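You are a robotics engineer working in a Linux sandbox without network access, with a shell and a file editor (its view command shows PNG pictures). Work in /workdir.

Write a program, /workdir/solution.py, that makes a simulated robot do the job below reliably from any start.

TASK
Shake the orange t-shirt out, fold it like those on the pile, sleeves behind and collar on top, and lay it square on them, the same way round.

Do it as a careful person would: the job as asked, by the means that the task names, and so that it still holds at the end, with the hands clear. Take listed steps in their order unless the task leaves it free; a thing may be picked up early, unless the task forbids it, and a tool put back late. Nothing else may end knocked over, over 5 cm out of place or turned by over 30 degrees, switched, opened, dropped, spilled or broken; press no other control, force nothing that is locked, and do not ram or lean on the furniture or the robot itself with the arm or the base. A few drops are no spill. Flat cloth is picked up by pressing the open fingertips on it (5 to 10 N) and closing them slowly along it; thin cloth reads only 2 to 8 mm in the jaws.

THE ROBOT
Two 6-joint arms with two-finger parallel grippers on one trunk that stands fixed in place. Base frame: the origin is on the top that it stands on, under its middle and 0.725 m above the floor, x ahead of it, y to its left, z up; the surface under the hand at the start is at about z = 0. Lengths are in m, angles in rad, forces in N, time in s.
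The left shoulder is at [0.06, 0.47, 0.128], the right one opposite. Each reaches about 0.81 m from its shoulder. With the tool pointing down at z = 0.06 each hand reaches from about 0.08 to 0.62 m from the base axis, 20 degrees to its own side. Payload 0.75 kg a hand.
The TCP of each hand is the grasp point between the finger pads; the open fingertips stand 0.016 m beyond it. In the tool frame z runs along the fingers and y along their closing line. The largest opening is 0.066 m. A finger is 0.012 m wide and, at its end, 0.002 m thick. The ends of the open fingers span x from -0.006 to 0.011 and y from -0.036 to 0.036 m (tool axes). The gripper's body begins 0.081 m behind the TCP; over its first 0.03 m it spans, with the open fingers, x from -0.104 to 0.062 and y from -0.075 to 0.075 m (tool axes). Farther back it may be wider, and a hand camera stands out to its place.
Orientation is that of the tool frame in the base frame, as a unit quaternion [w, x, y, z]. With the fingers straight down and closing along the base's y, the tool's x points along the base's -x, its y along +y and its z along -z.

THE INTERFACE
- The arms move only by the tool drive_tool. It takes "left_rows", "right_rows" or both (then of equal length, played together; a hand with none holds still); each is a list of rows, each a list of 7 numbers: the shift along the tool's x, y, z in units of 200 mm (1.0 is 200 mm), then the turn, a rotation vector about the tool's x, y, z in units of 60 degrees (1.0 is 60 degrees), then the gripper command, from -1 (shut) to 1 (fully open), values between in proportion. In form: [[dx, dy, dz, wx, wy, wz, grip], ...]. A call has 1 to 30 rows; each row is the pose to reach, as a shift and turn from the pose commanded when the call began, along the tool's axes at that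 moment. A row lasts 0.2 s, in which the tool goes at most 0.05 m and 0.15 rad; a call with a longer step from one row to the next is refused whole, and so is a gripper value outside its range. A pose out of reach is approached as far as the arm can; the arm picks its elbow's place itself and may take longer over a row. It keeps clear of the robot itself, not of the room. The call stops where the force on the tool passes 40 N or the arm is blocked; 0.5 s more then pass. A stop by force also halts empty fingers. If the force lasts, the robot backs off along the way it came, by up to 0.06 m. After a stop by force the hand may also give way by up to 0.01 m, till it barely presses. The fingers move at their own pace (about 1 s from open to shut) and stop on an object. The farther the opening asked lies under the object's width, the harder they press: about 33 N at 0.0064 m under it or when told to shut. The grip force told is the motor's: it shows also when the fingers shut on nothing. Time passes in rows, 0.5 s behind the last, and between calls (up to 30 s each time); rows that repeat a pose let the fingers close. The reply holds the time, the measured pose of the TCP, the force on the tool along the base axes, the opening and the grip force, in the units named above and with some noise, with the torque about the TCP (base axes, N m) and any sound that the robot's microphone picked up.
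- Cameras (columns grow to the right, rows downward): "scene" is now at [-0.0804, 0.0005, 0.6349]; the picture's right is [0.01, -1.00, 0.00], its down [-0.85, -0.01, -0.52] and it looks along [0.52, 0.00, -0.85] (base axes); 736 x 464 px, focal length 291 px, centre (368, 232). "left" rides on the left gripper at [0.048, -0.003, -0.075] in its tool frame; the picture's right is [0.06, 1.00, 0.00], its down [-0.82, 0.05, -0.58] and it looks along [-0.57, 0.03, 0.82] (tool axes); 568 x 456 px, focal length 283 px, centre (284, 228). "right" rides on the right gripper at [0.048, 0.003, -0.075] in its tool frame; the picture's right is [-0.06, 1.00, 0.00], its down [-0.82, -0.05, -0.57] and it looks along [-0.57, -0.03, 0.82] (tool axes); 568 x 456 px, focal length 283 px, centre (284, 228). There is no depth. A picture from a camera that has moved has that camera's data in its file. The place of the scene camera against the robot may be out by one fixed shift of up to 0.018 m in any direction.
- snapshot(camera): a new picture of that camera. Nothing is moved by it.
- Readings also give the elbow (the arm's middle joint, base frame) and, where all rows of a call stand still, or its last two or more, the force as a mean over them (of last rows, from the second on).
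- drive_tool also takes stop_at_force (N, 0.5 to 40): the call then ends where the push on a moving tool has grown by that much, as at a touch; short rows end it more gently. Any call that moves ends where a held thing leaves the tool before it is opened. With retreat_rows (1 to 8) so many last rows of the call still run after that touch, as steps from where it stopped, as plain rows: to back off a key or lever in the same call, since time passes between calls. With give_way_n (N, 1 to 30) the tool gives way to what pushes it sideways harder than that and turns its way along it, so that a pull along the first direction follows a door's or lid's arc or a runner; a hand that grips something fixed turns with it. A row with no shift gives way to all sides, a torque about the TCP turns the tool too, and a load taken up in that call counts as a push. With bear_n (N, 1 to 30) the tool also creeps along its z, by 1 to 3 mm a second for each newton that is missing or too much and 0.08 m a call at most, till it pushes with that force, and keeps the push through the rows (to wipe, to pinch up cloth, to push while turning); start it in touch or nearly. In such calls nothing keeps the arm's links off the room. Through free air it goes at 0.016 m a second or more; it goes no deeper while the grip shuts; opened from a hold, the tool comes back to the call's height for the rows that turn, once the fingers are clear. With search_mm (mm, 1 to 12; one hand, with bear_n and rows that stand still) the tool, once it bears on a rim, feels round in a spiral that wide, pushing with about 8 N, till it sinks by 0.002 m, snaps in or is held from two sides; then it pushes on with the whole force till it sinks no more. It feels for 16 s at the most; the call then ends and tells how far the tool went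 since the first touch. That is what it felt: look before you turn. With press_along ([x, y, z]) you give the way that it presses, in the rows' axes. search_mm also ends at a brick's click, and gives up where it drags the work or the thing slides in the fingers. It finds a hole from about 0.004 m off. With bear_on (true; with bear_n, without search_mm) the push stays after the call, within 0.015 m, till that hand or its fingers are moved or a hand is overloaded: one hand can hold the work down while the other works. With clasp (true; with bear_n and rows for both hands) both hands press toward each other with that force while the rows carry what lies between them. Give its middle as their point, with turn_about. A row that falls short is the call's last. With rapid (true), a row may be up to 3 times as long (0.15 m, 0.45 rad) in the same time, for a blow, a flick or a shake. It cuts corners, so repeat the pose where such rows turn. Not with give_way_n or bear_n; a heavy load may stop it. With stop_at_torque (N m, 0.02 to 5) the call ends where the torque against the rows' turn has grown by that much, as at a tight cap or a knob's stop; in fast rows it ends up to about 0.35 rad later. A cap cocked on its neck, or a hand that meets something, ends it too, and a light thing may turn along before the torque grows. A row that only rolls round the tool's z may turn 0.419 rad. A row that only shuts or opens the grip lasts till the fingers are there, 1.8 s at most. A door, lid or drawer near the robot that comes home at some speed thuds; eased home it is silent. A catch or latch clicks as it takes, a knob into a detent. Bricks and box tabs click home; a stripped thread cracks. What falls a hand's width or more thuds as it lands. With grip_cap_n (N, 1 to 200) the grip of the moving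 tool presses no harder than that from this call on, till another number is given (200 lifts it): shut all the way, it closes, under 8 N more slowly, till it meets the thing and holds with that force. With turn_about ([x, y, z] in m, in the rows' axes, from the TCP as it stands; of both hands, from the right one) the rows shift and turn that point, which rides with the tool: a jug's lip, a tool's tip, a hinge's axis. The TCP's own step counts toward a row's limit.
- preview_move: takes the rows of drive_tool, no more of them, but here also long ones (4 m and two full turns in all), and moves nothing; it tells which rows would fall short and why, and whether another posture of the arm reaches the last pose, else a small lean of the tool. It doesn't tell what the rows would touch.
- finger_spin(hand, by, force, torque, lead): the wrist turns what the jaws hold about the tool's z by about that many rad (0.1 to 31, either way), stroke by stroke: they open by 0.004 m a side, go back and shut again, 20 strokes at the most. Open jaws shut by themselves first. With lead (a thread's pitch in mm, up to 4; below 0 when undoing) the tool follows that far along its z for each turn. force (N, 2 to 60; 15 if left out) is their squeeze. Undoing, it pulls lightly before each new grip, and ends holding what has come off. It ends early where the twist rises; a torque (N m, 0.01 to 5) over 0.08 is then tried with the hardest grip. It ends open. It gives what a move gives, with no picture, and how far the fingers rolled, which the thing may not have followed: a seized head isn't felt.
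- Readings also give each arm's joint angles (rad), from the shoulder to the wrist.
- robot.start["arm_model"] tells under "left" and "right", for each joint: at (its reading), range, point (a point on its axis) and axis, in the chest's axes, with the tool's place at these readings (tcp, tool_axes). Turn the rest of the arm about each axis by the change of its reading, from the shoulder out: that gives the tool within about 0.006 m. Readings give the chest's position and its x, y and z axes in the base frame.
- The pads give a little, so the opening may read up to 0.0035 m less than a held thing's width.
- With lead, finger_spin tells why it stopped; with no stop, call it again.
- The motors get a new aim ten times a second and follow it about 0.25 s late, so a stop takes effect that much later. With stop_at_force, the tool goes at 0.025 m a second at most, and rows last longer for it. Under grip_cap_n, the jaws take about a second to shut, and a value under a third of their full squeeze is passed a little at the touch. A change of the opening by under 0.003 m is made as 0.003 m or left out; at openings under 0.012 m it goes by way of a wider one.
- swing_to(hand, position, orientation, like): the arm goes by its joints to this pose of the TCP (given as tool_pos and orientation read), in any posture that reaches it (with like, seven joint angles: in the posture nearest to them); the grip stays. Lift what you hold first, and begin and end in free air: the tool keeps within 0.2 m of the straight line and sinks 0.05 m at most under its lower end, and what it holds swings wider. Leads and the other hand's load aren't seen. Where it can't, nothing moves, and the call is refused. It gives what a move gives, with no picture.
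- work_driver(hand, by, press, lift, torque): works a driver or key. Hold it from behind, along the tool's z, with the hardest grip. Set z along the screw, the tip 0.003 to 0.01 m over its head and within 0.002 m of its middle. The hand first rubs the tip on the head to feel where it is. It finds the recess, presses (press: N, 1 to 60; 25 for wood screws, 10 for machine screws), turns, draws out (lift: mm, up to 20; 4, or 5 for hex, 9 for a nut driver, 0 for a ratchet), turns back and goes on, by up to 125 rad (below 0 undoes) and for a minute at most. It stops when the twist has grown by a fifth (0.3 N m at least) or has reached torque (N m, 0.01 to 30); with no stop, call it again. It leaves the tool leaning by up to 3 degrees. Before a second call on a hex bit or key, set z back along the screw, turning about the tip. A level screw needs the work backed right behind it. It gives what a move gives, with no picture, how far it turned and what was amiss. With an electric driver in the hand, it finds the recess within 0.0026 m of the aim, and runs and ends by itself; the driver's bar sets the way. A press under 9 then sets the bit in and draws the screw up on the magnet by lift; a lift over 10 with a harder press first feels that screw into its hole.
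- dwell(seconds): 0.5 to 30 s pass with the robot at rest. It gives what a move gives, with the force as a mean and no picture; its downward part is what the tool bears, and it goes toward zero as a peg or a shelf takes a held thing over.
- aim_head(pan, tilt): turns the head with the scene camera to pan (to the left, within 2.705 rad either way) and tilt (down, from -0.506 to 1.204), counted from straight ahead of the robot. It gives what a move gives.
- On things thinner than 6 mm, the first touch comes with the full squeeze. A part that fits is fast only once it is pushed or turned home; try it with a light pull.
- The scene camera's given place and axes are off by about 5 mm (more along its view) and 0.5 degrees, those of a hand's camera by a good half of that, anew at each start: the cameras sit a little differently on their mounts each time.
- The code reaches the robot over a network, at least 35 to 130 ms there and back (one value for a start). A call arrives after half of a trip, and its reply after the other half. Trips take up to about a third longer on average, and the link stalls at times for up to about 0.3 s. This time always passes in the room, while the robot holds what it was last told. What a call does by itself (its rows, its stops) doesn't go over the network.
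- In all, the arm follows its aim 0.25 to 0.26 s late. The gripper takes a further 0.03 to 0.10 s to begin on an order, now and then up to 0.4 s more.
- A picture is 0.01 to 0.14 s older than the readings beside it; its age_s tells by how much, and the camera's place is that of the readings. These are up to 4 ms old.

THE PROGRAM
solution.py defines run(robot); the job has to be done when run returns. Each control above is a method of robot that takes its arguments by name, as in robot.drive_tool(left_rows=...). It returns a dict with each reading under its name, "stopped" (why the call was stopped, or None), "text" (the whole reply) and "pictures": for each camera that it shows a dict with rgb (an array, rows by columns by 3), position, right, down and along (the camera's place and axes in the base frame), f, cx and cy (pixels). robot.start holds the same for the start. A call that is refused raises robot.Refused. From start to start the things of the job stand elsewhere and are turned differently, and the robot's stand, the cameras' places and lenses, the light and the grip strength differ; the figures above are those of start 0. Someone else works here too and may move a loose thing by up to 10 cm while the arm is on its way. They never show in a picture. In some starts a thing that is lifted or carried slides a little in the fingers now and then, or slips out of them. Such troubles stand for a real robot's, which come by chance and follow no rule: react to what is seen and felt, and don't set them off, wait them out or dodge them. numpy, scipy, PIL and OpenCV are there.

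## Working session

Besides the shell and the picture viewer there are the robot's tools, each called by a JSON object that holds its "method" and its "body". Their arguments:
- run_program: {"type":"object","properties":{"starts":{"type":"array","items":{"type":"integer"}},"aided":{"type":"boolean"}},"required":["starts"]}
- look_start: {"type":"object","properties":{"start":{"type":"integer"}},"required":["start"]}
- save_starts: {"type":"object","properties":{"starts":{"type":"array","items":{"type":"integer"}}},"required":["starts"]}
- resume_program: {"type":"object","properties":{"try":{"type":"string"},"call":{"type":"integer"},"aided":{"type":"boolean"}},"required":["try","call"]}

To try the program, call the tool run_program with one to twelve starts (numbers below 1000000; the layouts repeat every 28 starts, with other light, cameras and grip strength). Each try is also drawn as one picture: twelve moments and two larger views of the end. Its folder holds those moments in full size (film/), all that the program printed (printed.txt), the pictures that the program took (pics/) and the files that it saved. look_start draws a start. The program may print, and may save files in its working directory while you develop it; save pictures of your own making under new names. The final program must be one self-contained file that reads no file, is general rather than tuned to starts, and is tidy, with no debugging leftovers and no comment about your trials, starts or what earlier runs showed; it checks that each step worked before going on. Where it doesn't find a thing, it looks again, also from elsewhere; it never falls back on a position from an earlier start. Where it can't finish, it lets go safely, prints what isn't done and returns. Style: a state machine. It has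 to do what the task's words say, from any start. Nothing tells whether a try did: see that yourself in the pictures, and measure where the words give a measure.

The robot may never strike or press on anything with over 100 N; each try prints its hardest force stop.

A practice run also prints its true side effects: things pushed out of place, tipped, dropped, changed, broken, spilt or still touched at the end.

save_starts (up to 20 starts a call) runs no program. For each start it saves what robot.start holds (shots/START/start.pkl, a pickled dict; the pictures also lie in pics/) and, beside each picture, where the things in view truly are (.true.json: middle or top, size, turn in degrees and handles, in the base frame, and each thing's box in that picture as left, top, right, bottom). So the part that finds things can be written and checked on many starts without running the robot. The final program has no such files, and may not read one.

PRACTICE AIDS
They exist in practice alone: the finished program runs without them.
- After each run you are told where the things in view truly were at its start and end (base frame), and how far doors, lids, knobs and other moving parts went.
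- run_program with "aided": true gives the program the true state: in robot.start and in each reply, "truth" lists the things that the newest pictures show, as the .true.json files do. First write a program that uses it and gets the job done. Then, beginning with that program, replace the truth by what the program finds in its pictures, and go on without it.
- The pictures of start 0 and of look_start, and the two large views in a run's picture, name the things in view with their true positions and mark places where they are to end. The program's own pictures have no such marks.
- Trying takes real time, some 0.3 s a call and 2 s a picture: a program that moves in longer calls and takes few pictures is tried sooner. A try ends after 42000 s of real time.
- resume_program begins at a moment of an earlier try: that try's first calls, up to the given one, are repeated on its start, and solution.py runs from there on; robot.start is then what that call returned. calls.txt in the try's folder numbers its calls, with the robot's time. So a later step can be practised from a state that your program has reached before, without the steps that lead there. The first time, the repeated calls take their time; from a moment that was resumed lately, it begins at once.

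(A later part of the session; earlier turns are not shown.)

```bash
cd /workdir/dev; cat job.py
```

```text
# ---------------------------------------------------------------- the job

R = math.radians
FOLD = 0.093            # the side folds lie this far from the shirt's middle
FOLDED_LENGTH = 0.222
SLEEVE_SPAN = 0.445     # spans between the fingertips that leave the cloth just taut
DIAGONAL_SPAN = 0.395
HELD_LENGTH = 0.357
LAY_LINE = R(70)        # bearings of the line between the hands
FOLD_LINE = R(62)
STRIP_MIDDLE = np.array([0.19, -0.101])
ALIKE = (0.0, -math.pi)    # the twist that has both hands face the same way, so that they fit close together
PARKED = {h: pose_for(h, [0.2, SIDE[h] * 0.4, 0.24]) for h in HANDS}
MOST_TROUBLES = V.get('troubles', 6)


def far_tip(points, way, radius):
    """A spot just inside the cloth's farthest corner along a way."""
    if not len(points):
        raise Trouble('the shirt is not in view')
    tip = points[np.argmax(points @ way)]
    return points[np.linalg.norm(points - tip, axis=1) < radius].mean(0)


def pinch_pose(hand, xy, heading=None):
    return pose_for(hand, at(xy, TIP + 0.009), heading, level=True)


class Job:
    """The state machine: each state does one step, checks it and returns the next state."""

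    def __init__(self, robot):
        self.robot = robot
        self.arms = Arms(robot)
        self.camera_shift = None
        self.pile = None
        self.holder = V.get('first', 'left')
        self.front_up = False

    # ---- tools of the states

    def look(self):
        picture = self.robot.snapshot(camera='scene')['pictures']['scene']
        if self.camera_shift is None:
            self.camera_shift = camera_error(picture)
            log('CAM', self.camera_shift)  #dev
        return View(dict(picture, position=picture['position'] + self.camera_shift))

    def pile_gap(self, xy):
        beyond = abs(self.pile.frame.local(xy)) - (self.pile.width / 2, self.pile.length / 2)
        return np.linalg.norm(np.maximum(beyond, 0), axis=-1)

    def take(self, poses, opening=0.04, force=6.0, sweep=np.zeros(3)):
        """Pinches the cloth up at these poses and makes sure that each hand holds it."""
        arms = self.arms
        if any(self.pile_gap(q.p) < 0.022 for q in poses.values()):
            raise Trouble('the spot to pinch is too near the pile')
        arms.move(speed=0.45, opening=dict.fromkeys(poses, opening),
                  **{h: [arms.raised(h, 0.07 * (arms.pose[h].p[2] < 0.09)), q.moved(0.06 * UP)] for h, q in poses.items()})
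        arms.move(speed=0.2, **poses)
        arms.pinch(list(poses), force, sweep)
        for hand, pose in poses.items():
            for _ in range(2):
                log('PINCH', hand, pose.p, arms.measured(hand).p, arms.width(hand))  #dev
                if not arms.holds(hand):
                    arms.move(speed=0.2, opening={hand: opening + 0.008}, **{hand: [pose.moved(0.02 * UP)] * 5 + [pose]})
                    arms.pinch([hand], 8.0, sweep)
                else: break  #dev
        self.expect_hold(*poses)

    def expect_hold(self, *hands):
        for hand in hands:
            if not self.arms.holds(hand):
                raise Trouble(f'the {hand} hand holds nothing')

    def let_go(self, *hands, opening=0.03, shift=(0.0, 0.0), to=PARKED):
        arms = self.arms
        arms.move(speed=0.4, opening=dict.fromkeys(hands, opening), jaws_first=True,
                  **{h: [arms.raised(h, 0.012, shift), arms.raised(h, 0.1, shift), to[h]] for h in hands})

    def shake_out(self, poses, times, stroke=-0.1 * UP):
        """Lifts the shirt to these poses and shakes it."""
        rise = 0.11 * min(self.arms.pose[h].p[2] < 0.2 for h in poses)
        self.arms.move(speed=0.4, **through({h: self.arms.raised(h, rise) for h in poses}, poses))
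        self.arms.shake(list(poses), stroke, times)
        self.expect_hold(*poses)

    def lay_away(self, span, twist=(0.0, 0.0)):
        """Shakes the shirt out and draws it away from the robot, so that its lower part lies flat."""
        def line(out, z, inward):
            middle = Frame(np.zeros(2), LAY_LINE).xy(out, 0.09)
            return stretched(middle, LAY_LINE, span, z, inward, twist=twist)

        self.shake_out(line(0.24, 0.44, 0.45), 2)
        self.peek('hangA')  #dev
        self.arms.move(speed=0.3, **line(0.085, 0.365, 0.45))
        self.arms.move(speed=0.24, **through(line(0.085, 0.325, 0.4), line(0.17, 0.275, 0.35),
                                             line(0.28, 0.19, 0.3), line(0.4, 0.09, 0.2)))
        self.expect_hold(*HANDS)

    def find_shoulder(self, shape, yaw):
        """The near shoulder's pinch spot on the fold line; also notes which face is up."""
        shoulder = shape.match(SHOULDER_LINE, yaw, R(35))
        self.front_up = shape.shows_print(shoulder.frame)
        log('SHOULDER', shoulder.quality, math.degrees(shoulder.frame.yaw), shoulder.frame.origin, self.front_up)  #dev
        if shoulder.quality < 0.5:
            raise Trouble('no shoulder lies flat')
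        way = direction(shoulder.frame.yaw)
        return shape.edge(shoulder.frame.xy(FOLD + 0.006, -0.12), way) - 0.026 * way, shoulder.frame

    def find_hem(self, shape, yaw, near):
        """The hem's pinch spot on the fold line."""
        corner = shape.match(CORNER_LINE, yaw, R(22), near=near, within=0.09)
        log('HEM', corner.quality, math.degrees(corner.frame.yaw), corner.frame.xy(HEM))  #dev
        if corner.quality < 0.8:
            raise Trouble('no corner of the hem lies flat')
        way = direction(corner.frame.yaw)
        return shape.edge(corner.frame.xy(FOLD, -0.35), -way) + 0.027 * way, corner.frame

    # ---- states

    def survey(self):
        self.arms.reading.update(self.robot.aim_head(pan=0.1, tilt=1.08))
        self.pile = find_pile(self.look())
        if self.pile is None:
            raise Trouble('the pile is not in view')
        return self.pick_up

    def pick_up(self):
        """Takes the shirt by its middle, however it lies."""
        arms, hand = self.arms, self.holder
        middle = self.look().cloth_points(0.04).mean(0)
        arms.move(speed=0.55, opening={hand: 0.042}, **{hand: pose_for(hand, at(middle, 0.13)), OTHER[hand]: PARKED[OTHER[hand]]})
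        arms.move(**{hand: pose_for(hand, at(middle, 0.058))})
        arms.set_jaws(0.0, hand)
        if not arms.holds(hand):
            self.take({hand: pinch_pose(hand, middle)})
        return self.find_tips

    def find_tips(self):
        """Twice lets the shirt hang, lays it out in a line and takes its far end with the free hand."""
        arms = self.arms
        for hand, height in ((self.holder, 0.42), (OTHER[self.holder], 0.58)):
            free, side = OTHER[hand], SIDE[hand]
            arms.move(speed=0.45, opening={free: 0.04}, jaws_first=True,
                      **{hand: [arms.raised(hand, 0.12), pose_for(hand, [0.21, -side * 0.04, height])],
                         free: [arms.raised(free, 0.1 * (arms.pose[free].p[2] < 0.2)), PARKED[free]]})
            arms.shake([hand], -0.12 * UP, 2)
            length = self.look().hanging_length(arms.measured(hand).p)
            log('LENGTH', length)  #dev
            if length == 0:
                arms.set_jaws(0.04, hand)
            self.expect_hold(hand)
            arms.move(speed=0.3, **{hand: [pose_for(hand, [0.21, -side * 0.06, min(height, length + 0.03)]),
                                           pose_for(hand, [0.21, side * 0.27, max(0.06, length - 0.22)])]})
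            self.take({free: pinch_pose(free, far_tip(self.look().cloth_points(), [0, -side], 0.03))})
        return self.spread

    def spread(self):
        """Shakes the shirt out between its two tips and lays it down to see what they are."""
        self.arms.move(speed=0.4, **stretched([0.3, 0.085], R(90), 0.44, 0.39, 0.6))
        self.arms.shake(HANDS, -0.12 * UP, 2)
        self.peek('hang2')  #dev
        self.arms.move(speed=0.3, **through(stretched([0.42, 0.125], R(95), 0.434, 0.327, 0.6),
                                            stretched([0.16, 0.085], R(91), 0.41, 0.115, 0.4),
                                            stretched([0.145, 0.085], R(89), 0.42, 0.025, 0.3)))
        self.expect_hold(*HANDS)
        out, across = (self.look().cloth_points() - (0.145, 0.085)).T
        left, right = (np.max(out[abs(across - k) < 0.02], initial=0.0) for k in (0.105, -0.105))
        log('SPREAD', left, right)  #dev
        if min(left, right) > 0.235:
            return self.lay_by_sleeves
        return self.take_sleeve if left > right else self.take_collar

    def take_sleeve(self):
        """The right hand has a sleeve and the left the hem: the left changes to the other sleeve."""
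        self.let_go('left', opening=0.035)
        cuff = far_tip(self.look().cloth_points(), direction(R(28)), 0.045)
        self.take({'left': pinch_pose('left', cuff, R(-75))})
        return self.lay_by_sleeves

    def take_collar(self):
        """The left hand has the sleeve: a new hold at the collar brings the tips the other way round."""
        self.let_go(*HANDS, opening=0.035)
        collar = Silhouette(self.look()).edge([0.145, 0.11], [1.0, 0.0]) - (0.03, 0.0)
        self.holder = 'right'
        self.take({'right': pinch_pose('right', collar)})
        return self.find_tips

    def lay_by_sleeves(self):
        """Lays the hem out flat; the left hand changes from its sleeve to the hem."""
        span = min(SLEEVE_SPAN, self.arms.span() + 0.04)

        def line(out, z, inward):
            return stretched((0.41, 0.17) + out * direction(R(10)), R(100), span, z, inward)

        self.shake_out(line(-0.05, 0.41, 0.6), 2)
        self.arms.move(speed=0.3, **through(line(0.02, 0.325, 0.5), line(-0.09, 0.285, 0.4), line(-0.26, 0.165, 0.1)))
        self.expect_hold(*HANDS)
        self.arms.move(speed=0.45, opening={'left': 0.04}, jaws_first=True, left=pose_for('left', [0.14, 0.32, 0.28]))
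        hem, frame = self.find_hem(Silhouette(self.look()), R(200), near=(0.31, 0.25))
        self.take({'left': pinch_pose('left', hem, frame.yaw - 2 * math.pi)})
        return self.lay_by_diagonal

    def lay_by_diagonal(self):
        """Lays the collar out flat; the right hand changes from its sleeve to the far shoulder."""
        span = min(DIAGONAL_SPAN, self.arms.span())
        twist = (R(-45), 0.0)
        middle = Frame(np.zeros(2), LAY_LINE).xy(0.24, 0.15)
        self.shake_out(stretched(middle, LAY_LINE, 0.61 * span, 0.42, (0.3, 0.7), twist=twist, rise=0.71 * span), 3)
        self.lay_away(span, twist)
        self.let_go('right', opening=0.04, to={'right': pose_for('right', [0.22, -0.28, 0.2], R(45))})
        shoulder, frame = self.find_shoulder(Silhouette(self.look()), LAY_LINE + R(135))
        self.take({'right': pinch_pose('right', shoulder, frame.yaw - math.pi)})
        return self.fold_sides

    def fold_sides(self):
        """Held along one fold line, the shirt is laid there and back, which puts both sides under it."""
        back = direction(FOLD_LINE + math.pi / 2) * (1 if self.front_up else -1)

        def line(near, z, inward=0.3, lean=0.0, rise=0.0):
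            leans = -lean * np.outer((V.get('tiltl', 0.7), 0.25), back)
            return stretched(STRIP_MIDDLE + near * back, FOLD_LINE, HELD_LENGTH, z, inward, leans, rise=rise)

        self.shake_out(stretched(STRIP_MIDDLE + (0.06, 0.06), FOLD_LINE, HELD_LENGTH, 0.44, 0.45), 3)
        turn = V.get('turnz', 0.2)
        self.arms.move(speed=0.3, **line(0.075, 0.365, 0.4))
        self.arms.move(speed=0.2, **through(line(0.075, 0.335, 0.4), line(0.02, 0.3), line(-0.06, turn + 0.048, rise=-0.005),
                                            line(-0.135, turn, rise=-0.008)))
        (n1, z1), (n2, z2) = V.get('down', ((0.0, 0.1), (0.05, 0.05)))
        self.arms.move(speed=0.2, **through(line(-0.07, turn - 0.03, lean=0.4), line(n1, z1, (0.1, 0.3), 0.9),
                                            line(n2, z2, (0.1, 0.3), 1.0), line(V.get('end', 0.08), 0.02, (0.1, 0.3), 1.0)))
        self.expect_hold(*HANDS)
        self.let_go(*HANDS, opening=0.024, shift=0.018 * back)
        return self.fold_in_half

    def fold_in_half(self):
        """Takes the strip at its middle and draws it over its own hem, which turns the lower half under."""
        shape = Silhouette(self.look())
        strip = shape.band(Frame(STRIP_MIDDLE, FOLD_LINE), 0.13)
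        log('STRIP', strip.frame.origin, math.degrees(strip.frame.yaw), *strip[1:], strip.frame.local(shape.match(YOKE_LINE, FOLD_LINE + math.pi, R(15), near=strip.frame.xy(0, -0.21), within=0.045).frame.origin))  #dev
        span = np.clip(strip.width - 0.05, 0.11, 0.15)

        def across(s, z):
            return stretched(strip.frame.xy(0, s + V.get('mid', 0.005)), strip.frame.yaw + math.pi / 2, span, z, (0.2, 0.25),
                             twist=ALIKE)

        self.take(across(0.0, 0.012), V.get('open', 0.056))
        path = V.get('peel', [(0.02, 0.07), (0.28, 0.07)])
        self.arms.move(speed=0.2, **through(*(across(*q) for q in path[:1]), across(0.14, (path[0][1] + path[1][1]) / 2)))  #dev
        self.peek('peel')  #dev
        self.arms.move(speed=0.2, **through(*(across(*q) for q in path[1:]), across(0.32, 0.05), across(0.345, 0.028)))
        self.expect_hold(*HANDS)
        self.let_go(*HANDS, shift=0.01 * direction(FOLD_LINE))
        self.packet = Frame(strip.frame.xy(0, 0.255), strip.frame.yaw)
        return self.lay_on_pile

    def lay_on_pile(self):
        """Takes all layers at both shoulders, lets the fold hang and drapes the shirt over the pile."""
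        view = self.look()
        self.pile = find_pile(view) or self.pile
        shape = Silhouette(view, 0.01)
        packet = shape.band(self.packet, 0.07)
        span, opening, tilt = V.get('span2', 0.135), 0.055, V.get('tilt2', 0.25)
        way = direction(packet.frame.yaw)
        right, left = (shape.edge(packet.frame.xy(k * span / 2, 0), -way) for k in (1, -1))
        log('PACKET', packet.frame.origin, math.degrees(packet.frame.yaw), *packet[1:], packet.frame.local(left), packet.frame.local(right))  #dev
        frac = V.get('frac', 1.0)
        sweep = opening / 2 * at(frac * way, -math.sin(tilt))
        self.take(stretched((left + right) / 2 + V.get('bite', 0.008) * way, bearing(left - right), span, 0.012 - sweep[2],
                            (0.2, 0.25), tilt * way, ALIKE), opening, V.get('force', 6.0), sweep)

        pile = Frame(self.pile.frame.xy(0, -0.003), self.pile.frame.yaw + R(1))

        def over(s, z, lean=0.0):
            return stretched(pile.xy(0, s), pile.yaw + math.pi / 2, span, z, (0.75, -0.15), np.outer((lean, min(lean, 0.45)), direction(pile.yaw)), ALIKE)

        self.arms.move(speed=0.2, **through({h: self.arms.raised(h, 0.1, 0.03 * way) for h in HANDS},
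                                            {h: self.arms.raised(h, 0.24, 0.12 * way) for h in HANDS}))
        self.peek('hangP')  #dev
        self.arms.move(speed=0.24, **through(over(0.12, 0.275), over(0.125, 0.245)))
        self.peek('ready')  #dev
        lean = V.get('lean3', 0.6)
        self.arms.move(speed=0.18, **through(over(0.09, 0.215), over(0.02, 0.16, 0.3 * lean), over(-0.045, 0.105, 0.7 * lean),
                                             over(V.get('last', -0.085), 0.064, lean)))
        self.peek('placed')  #dev
        self.let_go(*HANDS, opening=0.028, shift=-0.03 * direction(pile.yaw))
        self.peek('end')  #dev
        return None

    def recover(self):
        """Goes on from whatever hold is left, or picks the shirt up anew."""
        holding = [h for h in HANDS if self.arms.holds(h)]
        if holding:
            self.holder = holding[-1]
            return self.find_tips
        self.let_go(*HANDS, opening=0.04)
        self.holder = 'left'
        return self.pick_up

    def peek(self, tag): log('TAG', tag); self.robot.snapshot(camera='scene')  #dev


def run(robot):
    robot = dev_start(robot)  #dev
    job = Job(robot)
    robot.arms = job.arms  #dev
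    state, troubles = job.survey, 0
    while state:
        log('STATE', state.__name__)  #dev
        try:
            state = state()
        except (Trouble, robot.Refused) as trouble:
            print(f'{state.__name__}: {trouble}')
            log('TROUBLE', trouble); job.peek('trouble')  #dev
            troubles += 1
            state = job.recover if troubles <= V.get('troubles', 1) and job.arms.reading['clock'] < 110 else None
```

```bash
cd /workdir/dev; cat see.py fitting.py harness.py variants.py ids.py build.sh sh.py endm.py dry.py fake.py
```

```text
class Frame(namedtuple('Frame', 'origin yaw')):
    """Axes on the table: s runs along yaw, t to the right of it."""

    def axes(self):
        return np.array([direction(self.yaw - math.pi / 2), direction(self.yaw)])

    def xy(self, *ts):
        return self.origin + np.asarray(ts[0] if len(ts) == 1 else ts, float) @ self.axes()

    def local(self, xy):
        return (np.asarray(xy)[..., :2] - self.origin) @ self.axes().T


def along_line(corners, step):
    """Points and left-hand normals along a polygonal line."""
    points, normals = [], []
    for a, b in zip(np.asarray(corners, float), np.asarray(corners, float)[1:]):
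        n = max(1, round(np.linalg.norm(b - a) / step))
        points += [a + (b - a) * (i + 0.5) / n for i in range(n)]
        normals += [unit([a[1] - b[1], b[0] - a[0]])] * n
    return np.array(points), np.array(normals)


FOOT_EDGE = np.array([(0.168, 0.48), (0.168, 0.441), (0.103, 0.376), (0.016, 0.376), (-0.028, 0.422)])
POST_EDGE = [np.array([0.004, 0.0]) + 0.0545 * direction(a) for a in np.radians(np.arange(130, -131, -10))]


def camera_error(picture):
    """The shift of the scene camera that puts the robot's own feet and post where they belong."""
    lines = [along_line(line, 0.008) for line in (FOOT_EDGE, FOOT_EDGE[::-1] * [1, -1], POST_EDGE)]
    points, normals = (np.vstack(part) for part in zip(*lines))
    shade = np.log(cv2.GaussianBlur(picture['rgb'].astype(np.float32).mean(2), (0, 0), 0.6) + 10)
    best = np.zeros(3)
    for span, step in ((0.027, 0.003), (0.004, 0.001)):
        steps = np.arange(-span, span + 1e-6, step)
        shifts = best + np.stack(np.meshgrid(steps, steps, steps), -1).reshape(-1, 3)
        outer, inner = (sample(shade, picture, np.pad(points + k * normals, ((0, 0), (0, 1))) - shifts[:, None])
                        for k in (0.003, -0.003))
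        score = np.tanh((outer - inner) / 0.6).mean(1) - 40 * shifts[:, 2] ** 2
        best = shifts[np.argmax(score)]
    return best


PILE_HEIGHT = 0.042
Pile = namedtuple('Pile', 'frame width length')


def find_pile(view):
    """The top shirt of the pile, its frame pointing away from the collar; None if it is not seen whole."""
    mask = (sample(view.teal, view.picture, map_points(0.9 * PILE_HEIGHT)) > 0.09).astype(np.uint8)
    mask = cv2.morphologyEx(mask, cv2.MORPH_OPEN, np.ones((5, 5), np.uint8))
    for contour in cv2.findContours(mask, cv2.RETR_EXTERNAL, cv2.CHAIN_APPROX_NONE)[0]:
        if not 0.03 < cv2.contourArea(contour) * MAP_STEP ** 2 < 0.06:
            continue
        edge = cell_to_xy(contour[:, 0, 1], contour[:, 0, 0])

        def box(yaw):
            return np.percentile(Frame(np.zeros(2), yaw).local(edge), [5, 95], axis=0)

        yaw = min(np.radians(np.arange(0, 90, 0.5)), key=lambda a: np.prod(np.diff(box(a), axis=0)))
        if np.diff(np.diff(box(yaw), axis=0)[0]) < 0:
            yaw += math.pi / 2
        low, high = box(yaw)
        frame = Frame(Frame(np.zeros(2), yaw).xy((low + high) / 2), yaw)
        t, s = frame.local(edge).T
        middle = abs(t) < 0.02
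        if s[middle & (s > 0)].mean() < -s[middle & (s < 0)].mean():
            frame = Frame(frame.origin, wrap(yaw + math.pi))
        return Pile(frame, *(high - low))
    return None


# The shirt's outline lying flat, as (t, s): t across it, s toward the collar, which ends at s = 0.
NECK, COLLAR, SEAM = (0.0, -0.014), (0.056, 0.0), (0.147, -0.044)
CUFF, CUFF_END, ARMPIT, HEM = (0.258, -0.113), (0.202, -0.19), (0.158, -0.179), (0.153, -0.424)
NECK_LINE = [(-COLLAR[0], 0.0), (-0.035, -0.011), NECK, (0.035, -0.011), COLLAR]
SHOULDER_LINE = NECK_LINE[2:] + [SEAM, CUFF, CUFF_END, ARMPIT, (0.156, -0.24)]
CORNER_LINE = [(0.155, -0.32), HEM, (-0.02, HEM[1])]
YOKE_LINE = [(-0.085, -0.014)] + NECK_LINE + [(0.085, -0.014)]

Match = namedtuple('Match', 'frame quality')
Band = namedtuple('Band', 'frame width length ragged')


class Silhouette:
    """The shirt's shape on the table, seen from above."""

    def __init__(self, view, z=0.004):
        self.plain = view.cloth_mask(z)
        self.mask = binary_fill_holes(self.plain).astype(np.uint8)
        inner, outer = (cv2.distanceTransform(m, cv2.DIST_L2, 5) for m in (self.mask, 1 - self.mask))
        self.field = cv2.GaussianBlur(np.where(self.mask, inner - 0.5, 0.5 - outer) * MAP_STEP, (0, 0), 0.8)
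        self.points = cell_to_xy(*np.nonzero(self.mask))

    def depth(self, xy):
        """How far inside the cloth these points lie; negative outside."""
        cells = (np.asarray(xy, float) - (MAP_X[0], MAP_Y[0])) / MAP_STEP
        return map_coordinates(self.field, cells.reshape(-1, 2).T, order=1, mode='nearest').reshape(cells.shape[:-1])

    def edge(self, start, way):
        """The last point of cloth on a ray."""
        ray = np.asarray(start) + np.arange(0, 0.5, 0.001)[:, None] * unit(way)
        inside = np.nonzero(self.depth(ray) > 0)[0]
        if not len(inside):
            raise Trouble('the cloth is not where its outline says')
        return ray[inside[-1]]

    def band(self, guess, half):
        """The cloth as a straight band, measured from half before to half behind the origin of a rough frame."""
        stations = np.linspace(-half, half, 9)
        sides = np.array([[guess.local(self.edge(guess.xy(0, s), k * guess.axes()[0]))[0] for k in (-1, 1)]
                          for s in stations])
        slope, offset = np.polyfit(stations, sides.mean(1), 1)
        frame = Frame(guess.xy(offset, 0), guess.yaw - slope)
        width = np.median(np.diff(sides))
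        t, s = frame.local(self.points).T
        low, high = np.percentile(s, [0.3, 99.7])
        return Band(Frame(frame.xy(0, (low + high) / 2), frame.yaw), width, high - low, abs(t).max() - width / 2)

    def shows_print(self, frame):
        """Whether the print of the shirt's front shows on its chest."""
        t, s = frame.local(cell_to_xy(*np.nonzero(self.mask > self.plain))).T
        return np.sum((abs(t) < 0.06) & (abs(s + 0.15) < 0.08)) * MAP_STEP ** 2 > 3e-4

    def match(self, line, yaw, spread, near=None, within=0.06):
        """The best place for a clockwise stretch of outline whose middle lies near a point, if one is given."""
        points, normals = along_line(line, 0.006)
        middle = points.mean(0)
        coarse = cv2.GaussianBlur(self.mask.astype(np.float32), (0, 0), 1.5)[::2, ::2]
        cells = cell_to_xy(*(2 * np.indices(coarse.shape)))
        allowed = np.ones(coarse.shape) if near is None else np.linalg.norm(cells - near, axis=-1) < within
        size = int(np.linalg.norm(points - middle, axis=1).max() / (2 * MAP_STEP)) + 5
        best = (-1.0, None, None)
        for angle in yaw + np.linspace(-spread, spread, 2 * int(spread / 0.06) + 1):
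            kernel = np.zeros((2 * size + 1, 2 * size + 1), np.float32)
            for offset in (-0.009, -0.004, 0.004, 0.009):
                spots = Frame(np.zeros(2), angle).xy(points - middle + offset * normals) / (2 * MAP_STEP)
                np.add.at(kernel, tuple(np.round(spots).astype(int).T + size), -np.sign(offset))
            score = cv2.filter2D(coarse, -1, kernel, borderType=cv2.BORDER_CONSTANT) * allowed
            k = np.unravel_index(np.argmax(score), score.shape)
            if score[k] > best[0]:
                best = (score[k], cells[k], angle)

        def misfit(q):
            return self.depth(Frame(q[:2], q[2]).xy(points - middle))

        q = least_squares(misfit, [*best[1], best[2]], loss='cauchy', f_scale=0.003, x_scale=[1, 1, 8],
                          diff_step=None, max_nfev=25).x
        frame = Frame(Frame(q[:2], q[2]).xy(-middle), q[2])
        inner, outer = (self.depth(frame.xy(points + k * normals)) for k in (-0.006, 0.006))
        return Match(frame, float(np.mean((inner > 0) & (outer < 0))))

import pickle as _pk, time as _t
_LOG=open('log.txt','w'); V={}; CUR={'state':'','tag':None,'k':0}
def log(*a):
    if a[0]=='STATE': CUR.update(state=a[1],k=0)
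    if a[0]=='TAG': CUR['tag']=a[1]; return
    print(*[np.round(x,3) if isinstance(x,(np.ndarray,float,np.floating)) else x for x in a],file=_LOG); _LOG.flush()
class Spy:
    def __init__(s,robot):
        s.r=robot; s.start=robot.start; s.Refused=robot.Refused; s.n=0; s.rec=[]; s.truth=robot.start.get('truth'); s.arms=None; s.t0=_t.time()
    def shirt(s):
        T=[x for x in (s.truth or []) if 'orange' in x['name']]
        return T[0] if T else None
    def __getattr__(s,name):
        def f(**kw):
            if name=='snapshot':
                tag=CUR['tag']; CUR['tag']=None
                if not tag: tag=CUR['state']+(str(CUR['k']) if CUR['k'] else ''); CUR['k']+=1
                CUR['last']=tag; log('LOOK',tag)
            cmd={h:(q.p.copy(),q.rotation().as_quat()) for h,q in s.arms.pose.items()} if s.arms else None
            rep=getattr(s.r,name)(**kw); s.n+=1
            if rep.get('truth'): s.truth=rep['truth']
            s.rec.append((name,kw,cmd,{k:v for k,v in rep.items() if k not in('pictures','text')}))
            if name=='snapshot':
                _pk.dump(s.rec,open('rec.pkl','wb')); T=s.shirt()
                log(f'  #{s.n} snap',kw['camera'],*([T['own_corners'],T['neck'],T['lies_open']] if T else []))
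            elif name=='drive_tool':
                hs=[h for h in HANDS if h+'_rows' in kw]
                log(f'  #{s.n} t={rep["clock"]} ({_t.time()-s.t0:.0f}s) n={len(kw[hs[0]+"_rows"])}',*[k for k in kw if 'rows' not in k and k!='press_along'],*[f'| {h[0]} {np.round(rep[h+"_tool_pos"],3).tolist()} F{rep[h+"_force"]} w{rep[h+"_width"]}' for h in hs],rep['stopped'] or '')
            return rep
        return f
def dev_start(robot):
    V.clear(); V.update(variant(start_id(robot))); log('VARIANT',V)
    return Spy(robot)

def variant(s):
    v=dict(troubles=0,turnz=[0.175,0.185][s%2],tiltl=[0.45,0.45,0.25][s%3],down=[((0.0,0.1),(0.05,0.05)),((-0.02,0.085),(0.025,0.04))][s%3>0],
           peel=[[(0.03,0.05),(0.28,0.05)],[(0.02,0.075),(0.28,0.075)],[(0.04,0.06),(0.26,0.11)],[(0.04,0.12),(0.24,0.12)]][s//3],
           open=[0.056,0.044][s//2%2],tilt2=[0.25,0.5][s%2],frac=[1.0,0.5][s//2%2],bite=[0.008,0.014][s//2%2],lean3=[0.6,0.35,0.8][s%3])
    return v
IDS={0: [0.3348, 0.3858, 0.3, -0.4705], 1: [0.3162, 0.4204, 0.2932, -0.4114], 2: [0.2607, 0.3864, 0.3002, -0.4698], 3: [0.3218, 0.3705, 0.3004, -0.4696], 4: [0.3367, 0.4742, 0.3003, -0.4701], 5: [0.2766, 0.3146, 0.2932, -0.4118], 6: [0.3072, 0.3771, 0.2931, -0.4114], 7: [0.2504, 0.3364, 0.2932, -0.4116], 8: [0.2974, 0.3705, 0.3002, -0.4693], 9: [0.3227, 0.4957, 0.3003, -0.4697], 10: [0.3268, 0.4486, 0.293, -0.4118], 11: [0.3253, 0.4488, 0.2934, -0.4118], 12: [0.2862, 0.4403, 0.3003, -0.4695], 13: [0.3512, 0.4587, 0.2929, -0.4114], 14: [0.3593, 0.4638, 0.3006, -0.4699], 15: [0.3702, 0.428, 0.3006, -0.4705], 16: [0.2763, 0.3517, 0.3001, -0.4706], 17: [0.2765, 0.3551, 0.3006, -0.4688], 18: [0.2754, 0.4204, 0.3003, -0.4707], 19: [0.3133, 0.4843, 0.2931, -0.4116], 20: [0.2832, 0.3732, 0.3001, -0.4699], 21: [0.2606, 0.3285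, 0.2932, -0.4114], 22: [0.2795, 0.428, 0.3004, -0.4702], 23: [0.2862, 0.3067, 0.3002, -0.4701], 24: [0.3411, 0.438, 0.2932, -0.4118], 25: [0.3831, 0.4622, 0.2933, -0.4117], 26: [0.355, 0.4297, 0.3002, -0.4692], 27: [0.2902, 0.3399, 0.3004, -0.4697]}
def start_id(robot):
    v=np.array(list(robot.start['left_tool_pos'][:2])+list(robot.start['right_tool_pos'][:2]))
    return min(IDS,key=lambda k:np.abs(v-IDS[k]).sum())
cd /workdir/dev; cat lib.py see.py fitting.py harness.py ids.py variants.py job.py > ../solution.py
"""sh.py run tag [starts] : top-down sheet of the snapshot after LOOK tag"""
from util import *
import glob,sys,re,os
def snaps(run,s):
    d=f'/workdir/runs/{run}_start{s}'; out=[]; tag=''; cam=np.zeros(3)
    fs=sorted(glob.glob(d+'/pics/*_scene.png')); rec=pickle.load(open(d+'/rec.pkl','rb'))
    T=[r[3].get('truth') for r in rec if r[0]=='snapshot' and r[1]['camera']=='scene']
    fs=fs[len(fs)-len(T):]; k=0
    for l in open(d+'/log.txt'):
        if l.startswith('LOOK'): tag=l[5:].strip()
        if l.startswith('TROUBLE'): tag='trouble'
        if l.startswith('CAM'): cam=np.array(re.findall(r'-?\d+\.\d*(?:e-?\d+)?',l),float)
        if ' snap scene' in l: out.append([tag,fs[k],T[k]]); k+=1
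    return out,cam
def load(f,cam):
    p=loadpic(f); p['position']=p['position']+cam; return p
if __name__=='__main__':
    run,tags=sys.argv[1:3]; S=[int(a) for a in sys.argv[3].split(',')] if len(sys.argv)>3 and sys.argv[3]!='all' else sorted(int(d.split('start')[1]) for d in glob.glob(f'/workdir/runs/{run}_start*'))
    raw=len(sys.argv)>4 and sys.argv[4]=='raw'; ims=[]; res=float(os.environ.get('RES',0.0015)); cols=int(os.environ.get('COLS',4))
    box=eval(os.environ.get('BOX','(-0.08,0.56),(-0.32,0.36)'))
    for s in S:
        L,cam=snaps(run,s)
        for tag in tags.split(','):
          for t,f,T in L:
            if t!=tag: continue
            p=load(f,cam)
            if raw: im=cv2.resize(cv2.cvtColor(p['rgb'],cv2.COLOR_RGB2BGR)[:400,130:650],None,fx=.9,fy=.9,interpolation=cv2.INTER_AREA)
            else: im=top(p,float(os.environ.get('Z',0.004)),*box,res)
            im=np.clip(im*(215/np.percentile(im,85)),0,255).astype('u1')
            T=[x for x in (T or []) if 'orange' in x['name']]
            if T and not raw:
                for k,c in enumerate(T[0]['own_corners']+[T[0]['neck']]):
                    q=(int((box[1][1]-c[1])/res),int((box[0][1]-c[0])/res)); cv2.circle(im,q,2,(255,255,0),-1)
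            cv2.putText(im,f'{s} {t}',(30,40),0,.7,(255,0,255),2); ims.append(im)
    while len(ims)%cols: ims.append(ims[0]*0)
    cv2.imwrite('/workdir/dev/o.png',np.vstack([np.hstack(ims[i:i+cols]) for i in range(0,len(ims),cols)]))
"""endm.py run : end state in the pile's frame"""
import pickle,sys,glob,numpy as np,math
run=sys.argv[1]
for s in sorted(int(d.split('start')[1]) for d in glob.glob(f'/workdir/runs/{run}_start*')):
    try: rec=pickle.load(open(f'/workdir/runs/{run}_start{s}/rec.pkl','rb'))
    except Exception as e: print(s,e); continue
    T=[r[3]['truth'] for r in rec if r[0]=='snapshot' and r[1]['camera']=='scene' and r[3].get('truth')]
    if not T: continue
    teal=[x for t in T for x in t if 'teal' in x['name']][-1]; o=[x for x in T[-1] if 'orange' in x['name']][0]
    if len(sys.argv)>2: print(teal,o); break
    c=np.array(teal['centre'])[:2]; a=math.radians(46); A=np.array([[math.sin(a),-math.cos(a)],[math.cos(a),math.sin(a)]])
    L=lambda p:np.round(1000*np.append(A@(np.array(p[:2])-c),p[2:])).astype(int).tolist()
    print(s,'B,A,C,D',[L(p) for p in o['own_corners']],'neck',L(o['neck']),'box',[L(p)[:2] for p in o['corners']],'top',o.get('top_z'),o['lies_open'])
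import os; os.chdir('/tmp')
import sys; sys.path.insert(0,'/workdir/dev')
from fake import *
exec(open('/workdir/solution.py').read())
def mirrored(line): return [(-t, s) for t, s in line[::-1]]
def poly(pts,hole=None):
    m=np.zeros(map_points(0).shape[:2],np.uint8)
    for p,c in((pts,1),(hole,0)):
        if p is not None: cv2.fillPoly(m,[((np.array(p)-(MAP_X[0],MAP_Y[0]))/MAP_STEP)[:,::-1].round().astype(np.int32)],c)
    return m
half=[NECK,(0.035,-0.011),COLLAR,SEAM,CUFF,CUFF_END,ARMPIT,HEM]; full=np.array(half+mirrored(half)); kite=np.array([(0,-.11),(.02,-.13),(0,-.17),(-.02,-.13)])
strip=[NECK,(0.035,-0.011),COLLAR,(0.093,-0.016),(0.093,-0.424)]; strip=np.array(strip+mirrored(strip))
packet=[NECK,(0.035,-0.011),COLLAR,(0.093,-0.016),(0.093,-0.226)]; packet=np.array(packet+mirrored(packet))
def box(x,y,r=0.012): return poly([(x-r,y-r),(x+r,y-r),(x+r,y+r),(x-r,y+r)])
def shirt(anchor,xy,yaw,front=True):
    F=Frame(np.zeros(2),R(yaw)); F=Frame(np.array(xy)-F.xy(anchor),R(yaw)); return poly(F.xy(full),F.xy(kite) if front else None)
for sid in map(int,sys.argv[1:]):
    print('=====',sid); cnt={}
    Ls=iter([0.39,0.55]*15); View.hanging_length=lambda s,p: next(Ls)
    def mask(s,z=0):
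        t=CUR['last']; cnt[t]=cnt.get(t,0)+1
        if t.startswith('find_tips'): return box(.17,.12) if job_ref[0].pose['left'].p[1]<.33 and job_ref[0].opening['left']==0 and (t=='find_tips1')==(JOB[0].holder=='left') else box(.17,-.06)
        if t=='spread':
            H=np.array([(.1,.3),(.3,.3),(.3,.08),(.24,-.03),(.1,-.13)])
            return poly(H*[1,-1]+[0,.17] if V.get('first')=='right' and cnt[t]==1 else H)
        if t=='take_collar': return poly([(.1,.3),(.24,.2),(.3,.08),(.3,-.13),(.1,-.13)])
        if t=='take_sleeve': return box(.28,.28)
        if t=='lay_by_sleeves': return shirt(HEM,(.3,.3),202)
        if t.startswith('lay_by_diagonal'): return shirt((.093,-.044),(.19,0),200,not os.environ.get('BACK'))
        if t=='turn_over': return shirt((.093,-.044),(.205,-.166),250,cnt[t]>1)
        if t.startswith('fold_in_half'): return poly(Frame(STRIP_MIDDLE-.21*direction(FOLD_LINE),FOLD_LINE+math.pi).xy(strip),Frame(STRIP_MIDDLE-.21*direction(FOLD_LINE),FOLD_LINE+math.pi).xy(kite))
        if t.startswith('lay_on_pile'): return poly(Frame(STRIP_MIDDLE+.14*direction(FOLD_LINE),FOLD_LINE+math.pi).xy(packet),Frame(STRIP_MIDDLE+.14*direction(FOLD_LINE),FOLD_LINE+math.pi).xy(kite))
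        if t.startswith('inspect'): P=JOB[0].pile.frame; return poly(Frame(P.xy(0,-.114),P.yaw+math.pi).xy(packet))
        return box(.15,.13,.08)
    View.cloth_mask=mask
    f=Fake(sid); pic=__import__('util').loadpic(f'/workdir/runs/009_start{sid%12}/pics/002_scene.png'); f.pics=lambda c: pic
    _log=log; JOB=[None]; job_ref=[None]; _init=Job.__init__
    def init(s,r): _init(s,r); JOB[0]=s; job_ref[0]=s.arms
    Job.__init__=init
    def log(*a):
        _log(*a)
        if a[0]=='STATE': print('      ',a[1],round(f.clock))
        if a[0]=='TROUBLE' or a[0] in('SHOULDER','HEM','STRIP','PACKET','SPREAD','FINAL') and os.environ.get('V'): print(*a)
    f.pile=find_pile(View(pic)).frame; f.wall=find_pile(View(pic)).frame.origin@[.707,-.707]+.188; run(f); log=_log; Job.__init__=_init; print('       end',round(f.clock))
"""Dry-run robot: checks row limits, reach, joint limits and clearances."""
import numpy as np, pickle, math
from scipy.spatial.transform import Rotation as Rot
from kin import ik, SH
class Refused(Exception): pass
def spheres(h,p,R):
    M=R.as_matrix(); out=[]
    for loc,r in [((0,0,0),.015),((0,0,-.04),.03),((0,.045,-.1),.033),((0,-.045,-.1),.033),((-.078,0,-.12),.034),((.045,0,-.085),.022),((0,0,-.14),.04),((0,0,-.2),.04)]:
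        out.append((p+M@np.array(loc),r))
    w=p-0.2*M[:,2]; d=w-SH[h]; rr=np.hypot(d[0],d[1]); D=min(np.linalg.norm(d),.605)
    up=np.arctan2(d[2],rr)+np.arccos((.306**2+D*D-.09)/(2*.306*D)); e=SH[h]+.306*np.array([np.cos(up)*d[0]/rr,np.cos(up)*d[1]/rr,np.sin(up)])
    for t in np.linspace(0,1,7): out.append((e+t*(w-e),.04))
    return np.array([o[0] for o in out]),np.array([o[1] for o in out])
class Fake:
    Refused=Refused
    def __init__(s,sid=0,pics=None):
        s.start=pickle.load(open(f'/workdir/shots/{sid}/start.pkl','rb')); s.pics=pics; s.st=dict(s.start); s.clock=0; s.wall=.62; s.n=0
        s.p={h:np.array(s.start[h+'_tool_pos']) for h in SH}
        s.R={h:Rot.from_quat(np.roll(s.start[h+'_orientation'],-1)) for h in SH}
    def rep(s):
        s.n+=1
        for h in SH:
            s.st[h+'_tool_pos']=s.p[h].tolist(); s.st[h+'_orientation']=np.roll(s.R[h].as_quat(),1).tolist()
            s.st[h+'_force']=[0,0,0]; s.st[h+'_moment']=[0,0,0]
        s.st['clock']=round(s.clock,1); s.st['stopped']=None
        return dict(s.st)
    def aim_head(s,**k): s.clock+=1; return s.rep()
    def dwell(s,seconds): s.clock+=seconds; return s.rep()
    def snapshot(s,camera):
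        r=s.rep()
        if s.pics: r['pictures']={camera:s.pics(camera)}
        return r
    def drive_tool(s,**k):
        hs=[h for h in SH if h+'_rows' in k]; n=len(k[hs[0]+'_rows']); assert n<=30
        p0=dict(s.p); R0=dict(s.R); m=3 if k.get('rapid') else 1; worst={}
        def note(key,val,lim):
            if val<lim: worst[key]=min(worst.get(key,9),round(float(val),3))
        for i in range(n):
            for h in hs:
                r=np.array(k[h+'_rows'][i]); p=p0[h]+R0[h].apply(r[:3]*.2); R=R0[h]*Rot.from_rotvec(r[3:6]*np.pi/3)
                if np.linalg.norm(p-s.p[h])>.05*m+1e-9 or (R*s.R[h].inv()).magnitude()>.15*m+1e-9: raise Refused(f'row {i} {h}')
                s.p[h]=p; s.R[h]=R; s.st[h+'_width']=max(0.003,(r[6]+1)*.033)
                q=ik(h,p,R); note(h+' reach',.606-q['d'],.012)
                if 'q' in q:
                    note(h+' pitch',q['q'][4],.25); note(h+' pitchmax',2.19-q['q'][4],.05); note(h+' roll',3.0-abs(q['q'][5]),.2); note(h+' elbow',3.1-q['q'][2],.1)
            S={h:spheres(h,s.p[h],s.R[h]) for h in SH}
            note('hands',(np.linalg.norm(S['left'][0][:,None]-S['right'][0][None],axis=2)-S['left'][1][:,None]-S['right'][1][None]).min(),.025)
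            for h in hs:
                c,r=S[h]
                note(h+' post',(np.hypot(c[:,0]+.08*np.clip(c[:,2]-.0,0,1)/.63*0.5,c[:,1])-r-.025).min(),.025)
                note(h+' wall',(s.wall-(c[:,0]-c[:,1])/2**.5-r).min(),.02)
                if hasattr(s,'pile'):
                    e=np.maximum(np.column_stack([abs(s.pile.local(c))-(.095,.115),c[:,2]-.042]),0); note(h+' pile',(np.linalg.norm(e,axis=1)-r)[1:].min(),.012)
                note(h+' table',(c[2:,2]-r[2:]).min(),.015)
                b=np.linalg.norm(c[:8]-(SH[h]*[1,1,.4]),axis=1)-r[:8]-.1; note(h+' base',b.min(),.02)
        s.clock+=.2*n+.6
        if 'bear_n' in k:
            for h in hs: s.p[h]=s.p[h]-[0,0,.011]
        if worst: print('  call',s.n+1,worst,{h:np.round(s.p[h],2).tolist() for h in hs})
        return s.rep()
```

```bash
cd /workdir/dev; diff job.py job_015.py; cat ../runs/016_start3/printed.txt | tail -30; ls ../runs/016_start3 ../runs/016_start3/pics | head -80
```

```text
7c7
< FOLDED_LENGTH = 0.222
---
> FOLDED_LENGTH = 0.232
10d9
< HELD_LENGTH = 0.357
13,14c12
< STRIP_MIDDLE = np.array([0.19, -0.101])
< ALIKE = (0.0, -math.pi)    # the twist that has both hands face the same way, so that they fit close together
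---
> STRIP_MIDDLE = np.array([0.235, -0.012])
55c53
<     def take(self, poses, opening=0.04, force=6.0, sweep=np.zeros(3)):
---
>     def take(self, poses, opening=0.04, force=6.0):
63c61
<         arms.pinch(list(poses), force, sweep)
---
>         arms.pinch(list(poses), force)
69c67
<                     arms.pinch([hand], 8.0, sweep)
---
>                     arms.pinch([hand], 8.0)
90c88
<     def lay_away(self, span, twist=(0.0, 0.0)):
---
>     def lay_away(self, span, twist=0.0):
108c106
<         if shoulder.quality < 0.5:
---
>         if shoulder.quality < 0.55:
111c109
<         return shape.edge(shoulder.frame.xy(FOLD + 0.006, -0.12), way) - 0.026 * way, shoulder.frame
---
>         return shape.edge(shoulder.frame.xy(FOLD, -0.12), way) - 0.026 * way, shoulder.frame
135c133,134
<         arms.move(speed=0.55, opening={hand: 0.042}, **{hand: pose_for(hand, at(middle, 0.13)), OTHER[hand]: PARKED[OTHER[hand]]})
---
>         aside = pose_for(OTHER[hand], [0.24, -SIDE[hand] * 0.38, 0.22])
>         arms.move(speed=0.55, opening={hand: 0.042}, **{hand: pose_for(hand, at(middle, 0.13)), OTHER[hand]: aside})
210,213c209,220
<         twist = (R(-45), 0.0)
<         middle = Frame(np.zeros(2), LAY_LINE).xy(0.24, 0.15)
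<         self.shake_out(stretched(middle, LAY_LINE, 0.61 * span, 0.42, (0.3, 0.7), twist=twist, rise=0.71 * span), 3)
<         self.lay_away(span, twist)
---
>         for attempt in range(3):
>             drop, wide = V.get('tilted', (0.28, 0.24))
>             upended = stretched(Frame(np.zeros(2), LAY_LINE).xy(0.24, 0.15), LAY_LINE, wide * span / DIAGONAL_SPAN,
>                                 0.56 - drop / 2, (0.3, 0.7), twist=R(-45), rise=drop * span / DIAGONAL_SPAN)
>             flick = V.get('flick', 0.0) if attempt == 0 else 0.08
>             self.shake_out(upended, 3, at(flick * direction(LAY_LINE - math.pi / 2), -0.09))
>             self.peek('hangU')  #dev
>             self.lay_away(span, twist=R(-45))
>             quality = Silhouette(self.look()).match(SHOULDER_LINE, LAY_LINE + R(135), R(25)).quality
>             log('OPENED', quality)  #dev
>             if quality > 0.8:
>                 break
217c224,236
<         return self.fold_sides
---
>         return self.fold_sides if self.front_up and not V.get('again') else self.turn_over
> 
>     def turn_over(self):
>         """Lays the shirt on its other face and takes it anew by shoulder and hem."""
>         self.lay_away(V.get('span', 0.355))
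>         self.let_go(*HANDS)
>         shape = Silhouette(self.look())
>         shoulder, frame = self.find_shoulder(shape, LAY_LINE + math.pi)
>         hem, _ = self.find_hem(shape, frame.yaw, near=frame.xy(0.1, -0.405))
>         line = bearing(hem - shoulder)
>         log('LENGTH', np.linalg.norm(hem - shoulder))  #dev
>         self.take({'left': pinch_pose('left', hem, line - math.pi), 'right': pinch_pose('right', shoulder, line)})
>         return self.fold_sides if self.front_up else self.turn_over
221c240
<         back = direction(FOLD_LINE + math.pi / 2) * (1 if self.front_up else -1)
---
>         back = direction(FOLD_LINE + math.pi / 2)
224,225c243
<             leans = -lean * np.outer((V.get('tiltl', 0.7), 0.25), back)
<             return stretched(STRIP_MIDDLE + near * back, FOLD_LINE, HELD_LENGTH, z, inward, leans, rise=rise)
---
>             return stretched(STRIP_MIDDLE + near * back, FOLD_LINE, V.get('span', 0.355), z, inward, -lean * back, rise=rise)
227,228c245,247
<         self.shake_out(stretched(STRIP_MIDDLE + (0.06, 0.06), FOLD_LINE, HELD_LENGTH, 0.44, 0.45), 3)
<         turn = V.get('turnz', 0.2)
---
>         self.shake_out(line(-0.03, 0.44, 0.45), 3)
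>         self.peek('hangG')  #dev
>         tilt, turn = V.get('tilt', 0.3), V.get('turnz', 0.2)
232,234c251,253
<         (n1, z1), (n2, z2) = V.get('down', ((0.0, 0.1), (0.05, 0.05)))
<         self.arms.move(speed=0.2, **through(line(-0.07, turn - 0.03, lean=0.4), line(n1, z1, (0.1, 0.3), 0.9),
<                                             line(n2, z2, (0.1, 0.3), 1.0), line(V.get('end', 0.08), 0.02, (0.1, 0.3), 1.0)))
---
>         self.peek('turn')  #dev
>         self.arms.move(speed=0.2, **through(line(-0.07, turn - 0.03, lean=0.3 * tilt), line(0.0, 0.1, lean=0.7 * tilt),
>                                             line(0.05, 0.05, lean=tilt), line(V.get('end', 0.08), 0.02, lean=tilt)))
237,258c256
<         return self.fold_in_half
< 
<     def fold_in_half(self):
<         """Takes the strip at its middle and draws it over its own hem, which turns the lower half under."""
<         shape = Silhouette(self.look())
<         strip = shape.band(Frame(STRIP_MIDDLE, FOLD_LINE), 0.13)
<         log('STRIP', strip.frame.origin, math.degrees(strip.frame.yaw), *strip[1:], strip.frame.local(shape.match(YOKE_LINE, FOLD_LINE + math.pi, R(15), near=strip.frame.xy(0, -0.21), within=0.045).frame.origin))  #dev
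<         span = np.clip(strip.width - 0.05, 0.11, 0.15)
< 
<         def across(s, z):
<             return stretched(strip.frame.xy(0, s + V.get('mid', 0.005)), strip.frame.yaw + math.pi / 2, span, z, (0.2, 0.25),
<                              twist=ALIKE)
< 
<         self.take(across(0.0, 0.012), V.get('open', 0.056))
<         path = V.get('peel', [(0.02, 0.07), (0.28, 0.07)])
<         self.arms.move(speed=0.2, **through(*(across(*q) for q in path[:1]), across(0.14, (path[0][1] + path[1][1]) / 2)))  #dev
<         self.peek('peel')  #dev
<         self.arms.move(speed=0.2, **through(*(across(*q) for q in path[1:]), across(0.32, 0.05), across(0.345, 0.028)))
<         self.expect_hold(*HANDS)
<         self.let_go(*HANDS, shift=0.01 * direction(FOLD_LINE))
<         self.packet = Frame(strip.frame.xy(0, 0.255), strip.frame.yaw)
<         return self.lay_on_pile
---
>         return self.fold_onto_pile
260,261c258,259
<     def lay_on_pile(self):
<         """Takes all layers at both shoulders, lets the fold hang and drapes the shirt over the pile."""
---
>     def fold_onto_pile(self):
>         """Lifts the strip at its middle, so that it hangs in two, and drapes it over the pile."""
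264,273c262,274
<         shape = Silhouette(view, 0.01)
<         packet = shape.band(self.packet, 0.07)
<         span, opening, tilt = V.get('span2', 0.135), 0.055, V.get('tilt2', 0.25)
<         way = direction(packet.frame.yaw)
<         right, left = (shape.edge(packet.frame.xy(k * span / 2, 0), -way) for k in (1, -1))
<         log('PACKET', packet.frame.origin, math.degrees(packet.frame.yaw), *packet[1:], packet.frame.local(left), packet.frame.local(right))  #dev
<         frac = V.get('frac', 1.0)
<         sweep = opening / 2 * at(frac * way, -math.sin(tilt))
<         self.take(stretched((left + right) / 2 + V.get('bite', 0.008) * way, bearing(left - right), span, 0.012 - sweep[2],
<                             (0.2, 0.25), tilt * way, ALIKE), opening, V.get('force', 6.0), sweep)
---
>         shape = Silhouette(view)
>         laid = Frame(STRIP_MIDDLE - 0.22 * direction(FOLD_LINE), FOLD_LINE + math.pi)
>         yoke = shape.match(YOKE_LINE, laid.yaw, R(15), near=laid.xy(0, -0.008), within=0.045)
>         stations = np.linspace(-0.08, -0.36, 5)
>         edges = np.array([[laid.local(shape.edge(laid.xy(0, s), k * laid.axes()[0]))[0] for k in (-1, 1)]
>                           for s in stations])
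>         collar = laid.local(yoke.frame.origin)
>         log('STRIP', yoke.quality, collar, edges.round(3).tolist(), laid.local(shape.edge(laid.xy(0, -.3), -laid.axes()[1])))  #dev
>         slope, offset = np.polyfit(stations, edges.mean(1), 1)
>         fold = collar[1] - FOLDED_LENGTH
>         span = np.clip(np.median(np.diff(edges)) - V.get('inset', 0.05), 0.11, 0.16)
>         line = laid.yaw - slope - math.pi / 2
>         self.take(stretched(laid.xy(offset + slope * fold, fold), line, span, 0.012, (0.55, 0.45)), V.get('open', 0.04), V.get('force', 6.0))
278c279
<             return stretched(pile.xy(0, s), pile.yaw + math.pi / 2, span, z, (0.75, -0.15), np.outer((lean, min(lean, 0.45)), direction(pile.yaw)), ALIKE)
---
>             return stretched(pile.xy(0, s), pile.yaw + math.pi / 2, span, z, (0.8, 0.2), -lean * direction(pile.yaw))
280,283c281,290
<         self.arms.move(speed=0.2, **through({h: self.arms.raised(h, 0.1, 0.03 * way) for h in HANDS},
<                                             {h: self.arms.raised(h, 0.24, 0.12 * way) for h in HANDS}))
<         self.peek('hangP')  #dev
<         self.arms.move(speed=0.24, **through(over(0.12, 0.275), over(0.125, 0.245)))
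---
>         s0, z0 = V.get('ready', (-0.12, 0.25))
>         aside = 0.02 * direction(line + math.pi)
>         lifted = {h: self.arms.raised(h, 0.23, aside) for h in HANDS}
>         drape = [over(-0.02, 0.16, 0.1), over(0.05, 0.105, 0.2), over(0.102, 0.066, 0.25)]
>         if V.get('quick'):
>             self.arms.move(speed=0.4, **through(lifted, over(s0, z0), over(s0 + 0.03, z0 - 0.025)))
>         else:
>             self.arms.move(speed=0.45, **lifted)
>             self.peek('hangP')  #dev
>             self.arms.move(speed=0.24, **through(over(s0 + 0.01, 0.265), over(s0, z0)))
285,287c292
<         lean = V.get('lean3', 0.6)
<         self.arms.move(speed=0.18, **through(over(0.09, 0.215), over(0.02, 0.16, 0.3 * lean), over(-0.045, 0.105, 0.7 * lean),
<                                              over(V.get('last', -0.085), 0.064, lean)))
---
>         self.arms.move(speed=0.18, **through(*drape))
289c294
<         self.let_go(*HANDS, opening=0.028, shift=-0.03 * direction(pile.yaw))
---
>         self.let_go(*HANDS, shift=0.025 * direction(pile.yaw))
290a296
>         self.arms.move(speed=0.5, opening={'left': 0.066}, left=pose_for('left', at(pile.xy(-0.21, 0.03), 0.09), R(-45), lean=0.55 * direction(R(-45)))); self.robot.snapshot(camera='left')  #dev
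../runs/016_start3:
calls.txt
film
film.png
log.txt
pics
printed.txt
rec.pkl
solution.py

../runs/016_start3/pics:
000_left.json
000_left.png
000_right.json
000_right.png
000_scene.json
000_scene.png
002_scene.json
002_scene.png
003_scene.json
003_scene.png
010_scene.json
010_scene.png
012_scene.json
012_scene.png
020_scene.json
020_scene.png
022_scene.json
022_scene.png
029_scene.json
029_scene.png
031_scene.json
031_scene.png
034_scene.json
034_scene.png
044_scene.json
044_scene.png
054_scene.json
054_scene.png
059_scene.json
059_scene.png
071_scene.json
071_scene.png
077_scene.json
077_scene.png
080_scene.json
080_scene.png
086_scene.json
086_scene.png
088_scene.json
088_scene.png
090_scene.json
090_scene.png
092_scene.json
092_scene.png
```

```bash
cd /workdir/dev; COLS=4 python3 sh.py 016 peel,lay_on_pile,hangP,end 0,3,6,9,11 raw; cp o.png o1.png; Z=0.01 RES=0.0009 BOX="(0.12,0.52),(-0.08,0.32)" python3 sh.py 016 lay_on_pile; cp o.png o2.png
```

```text
(no output)
```

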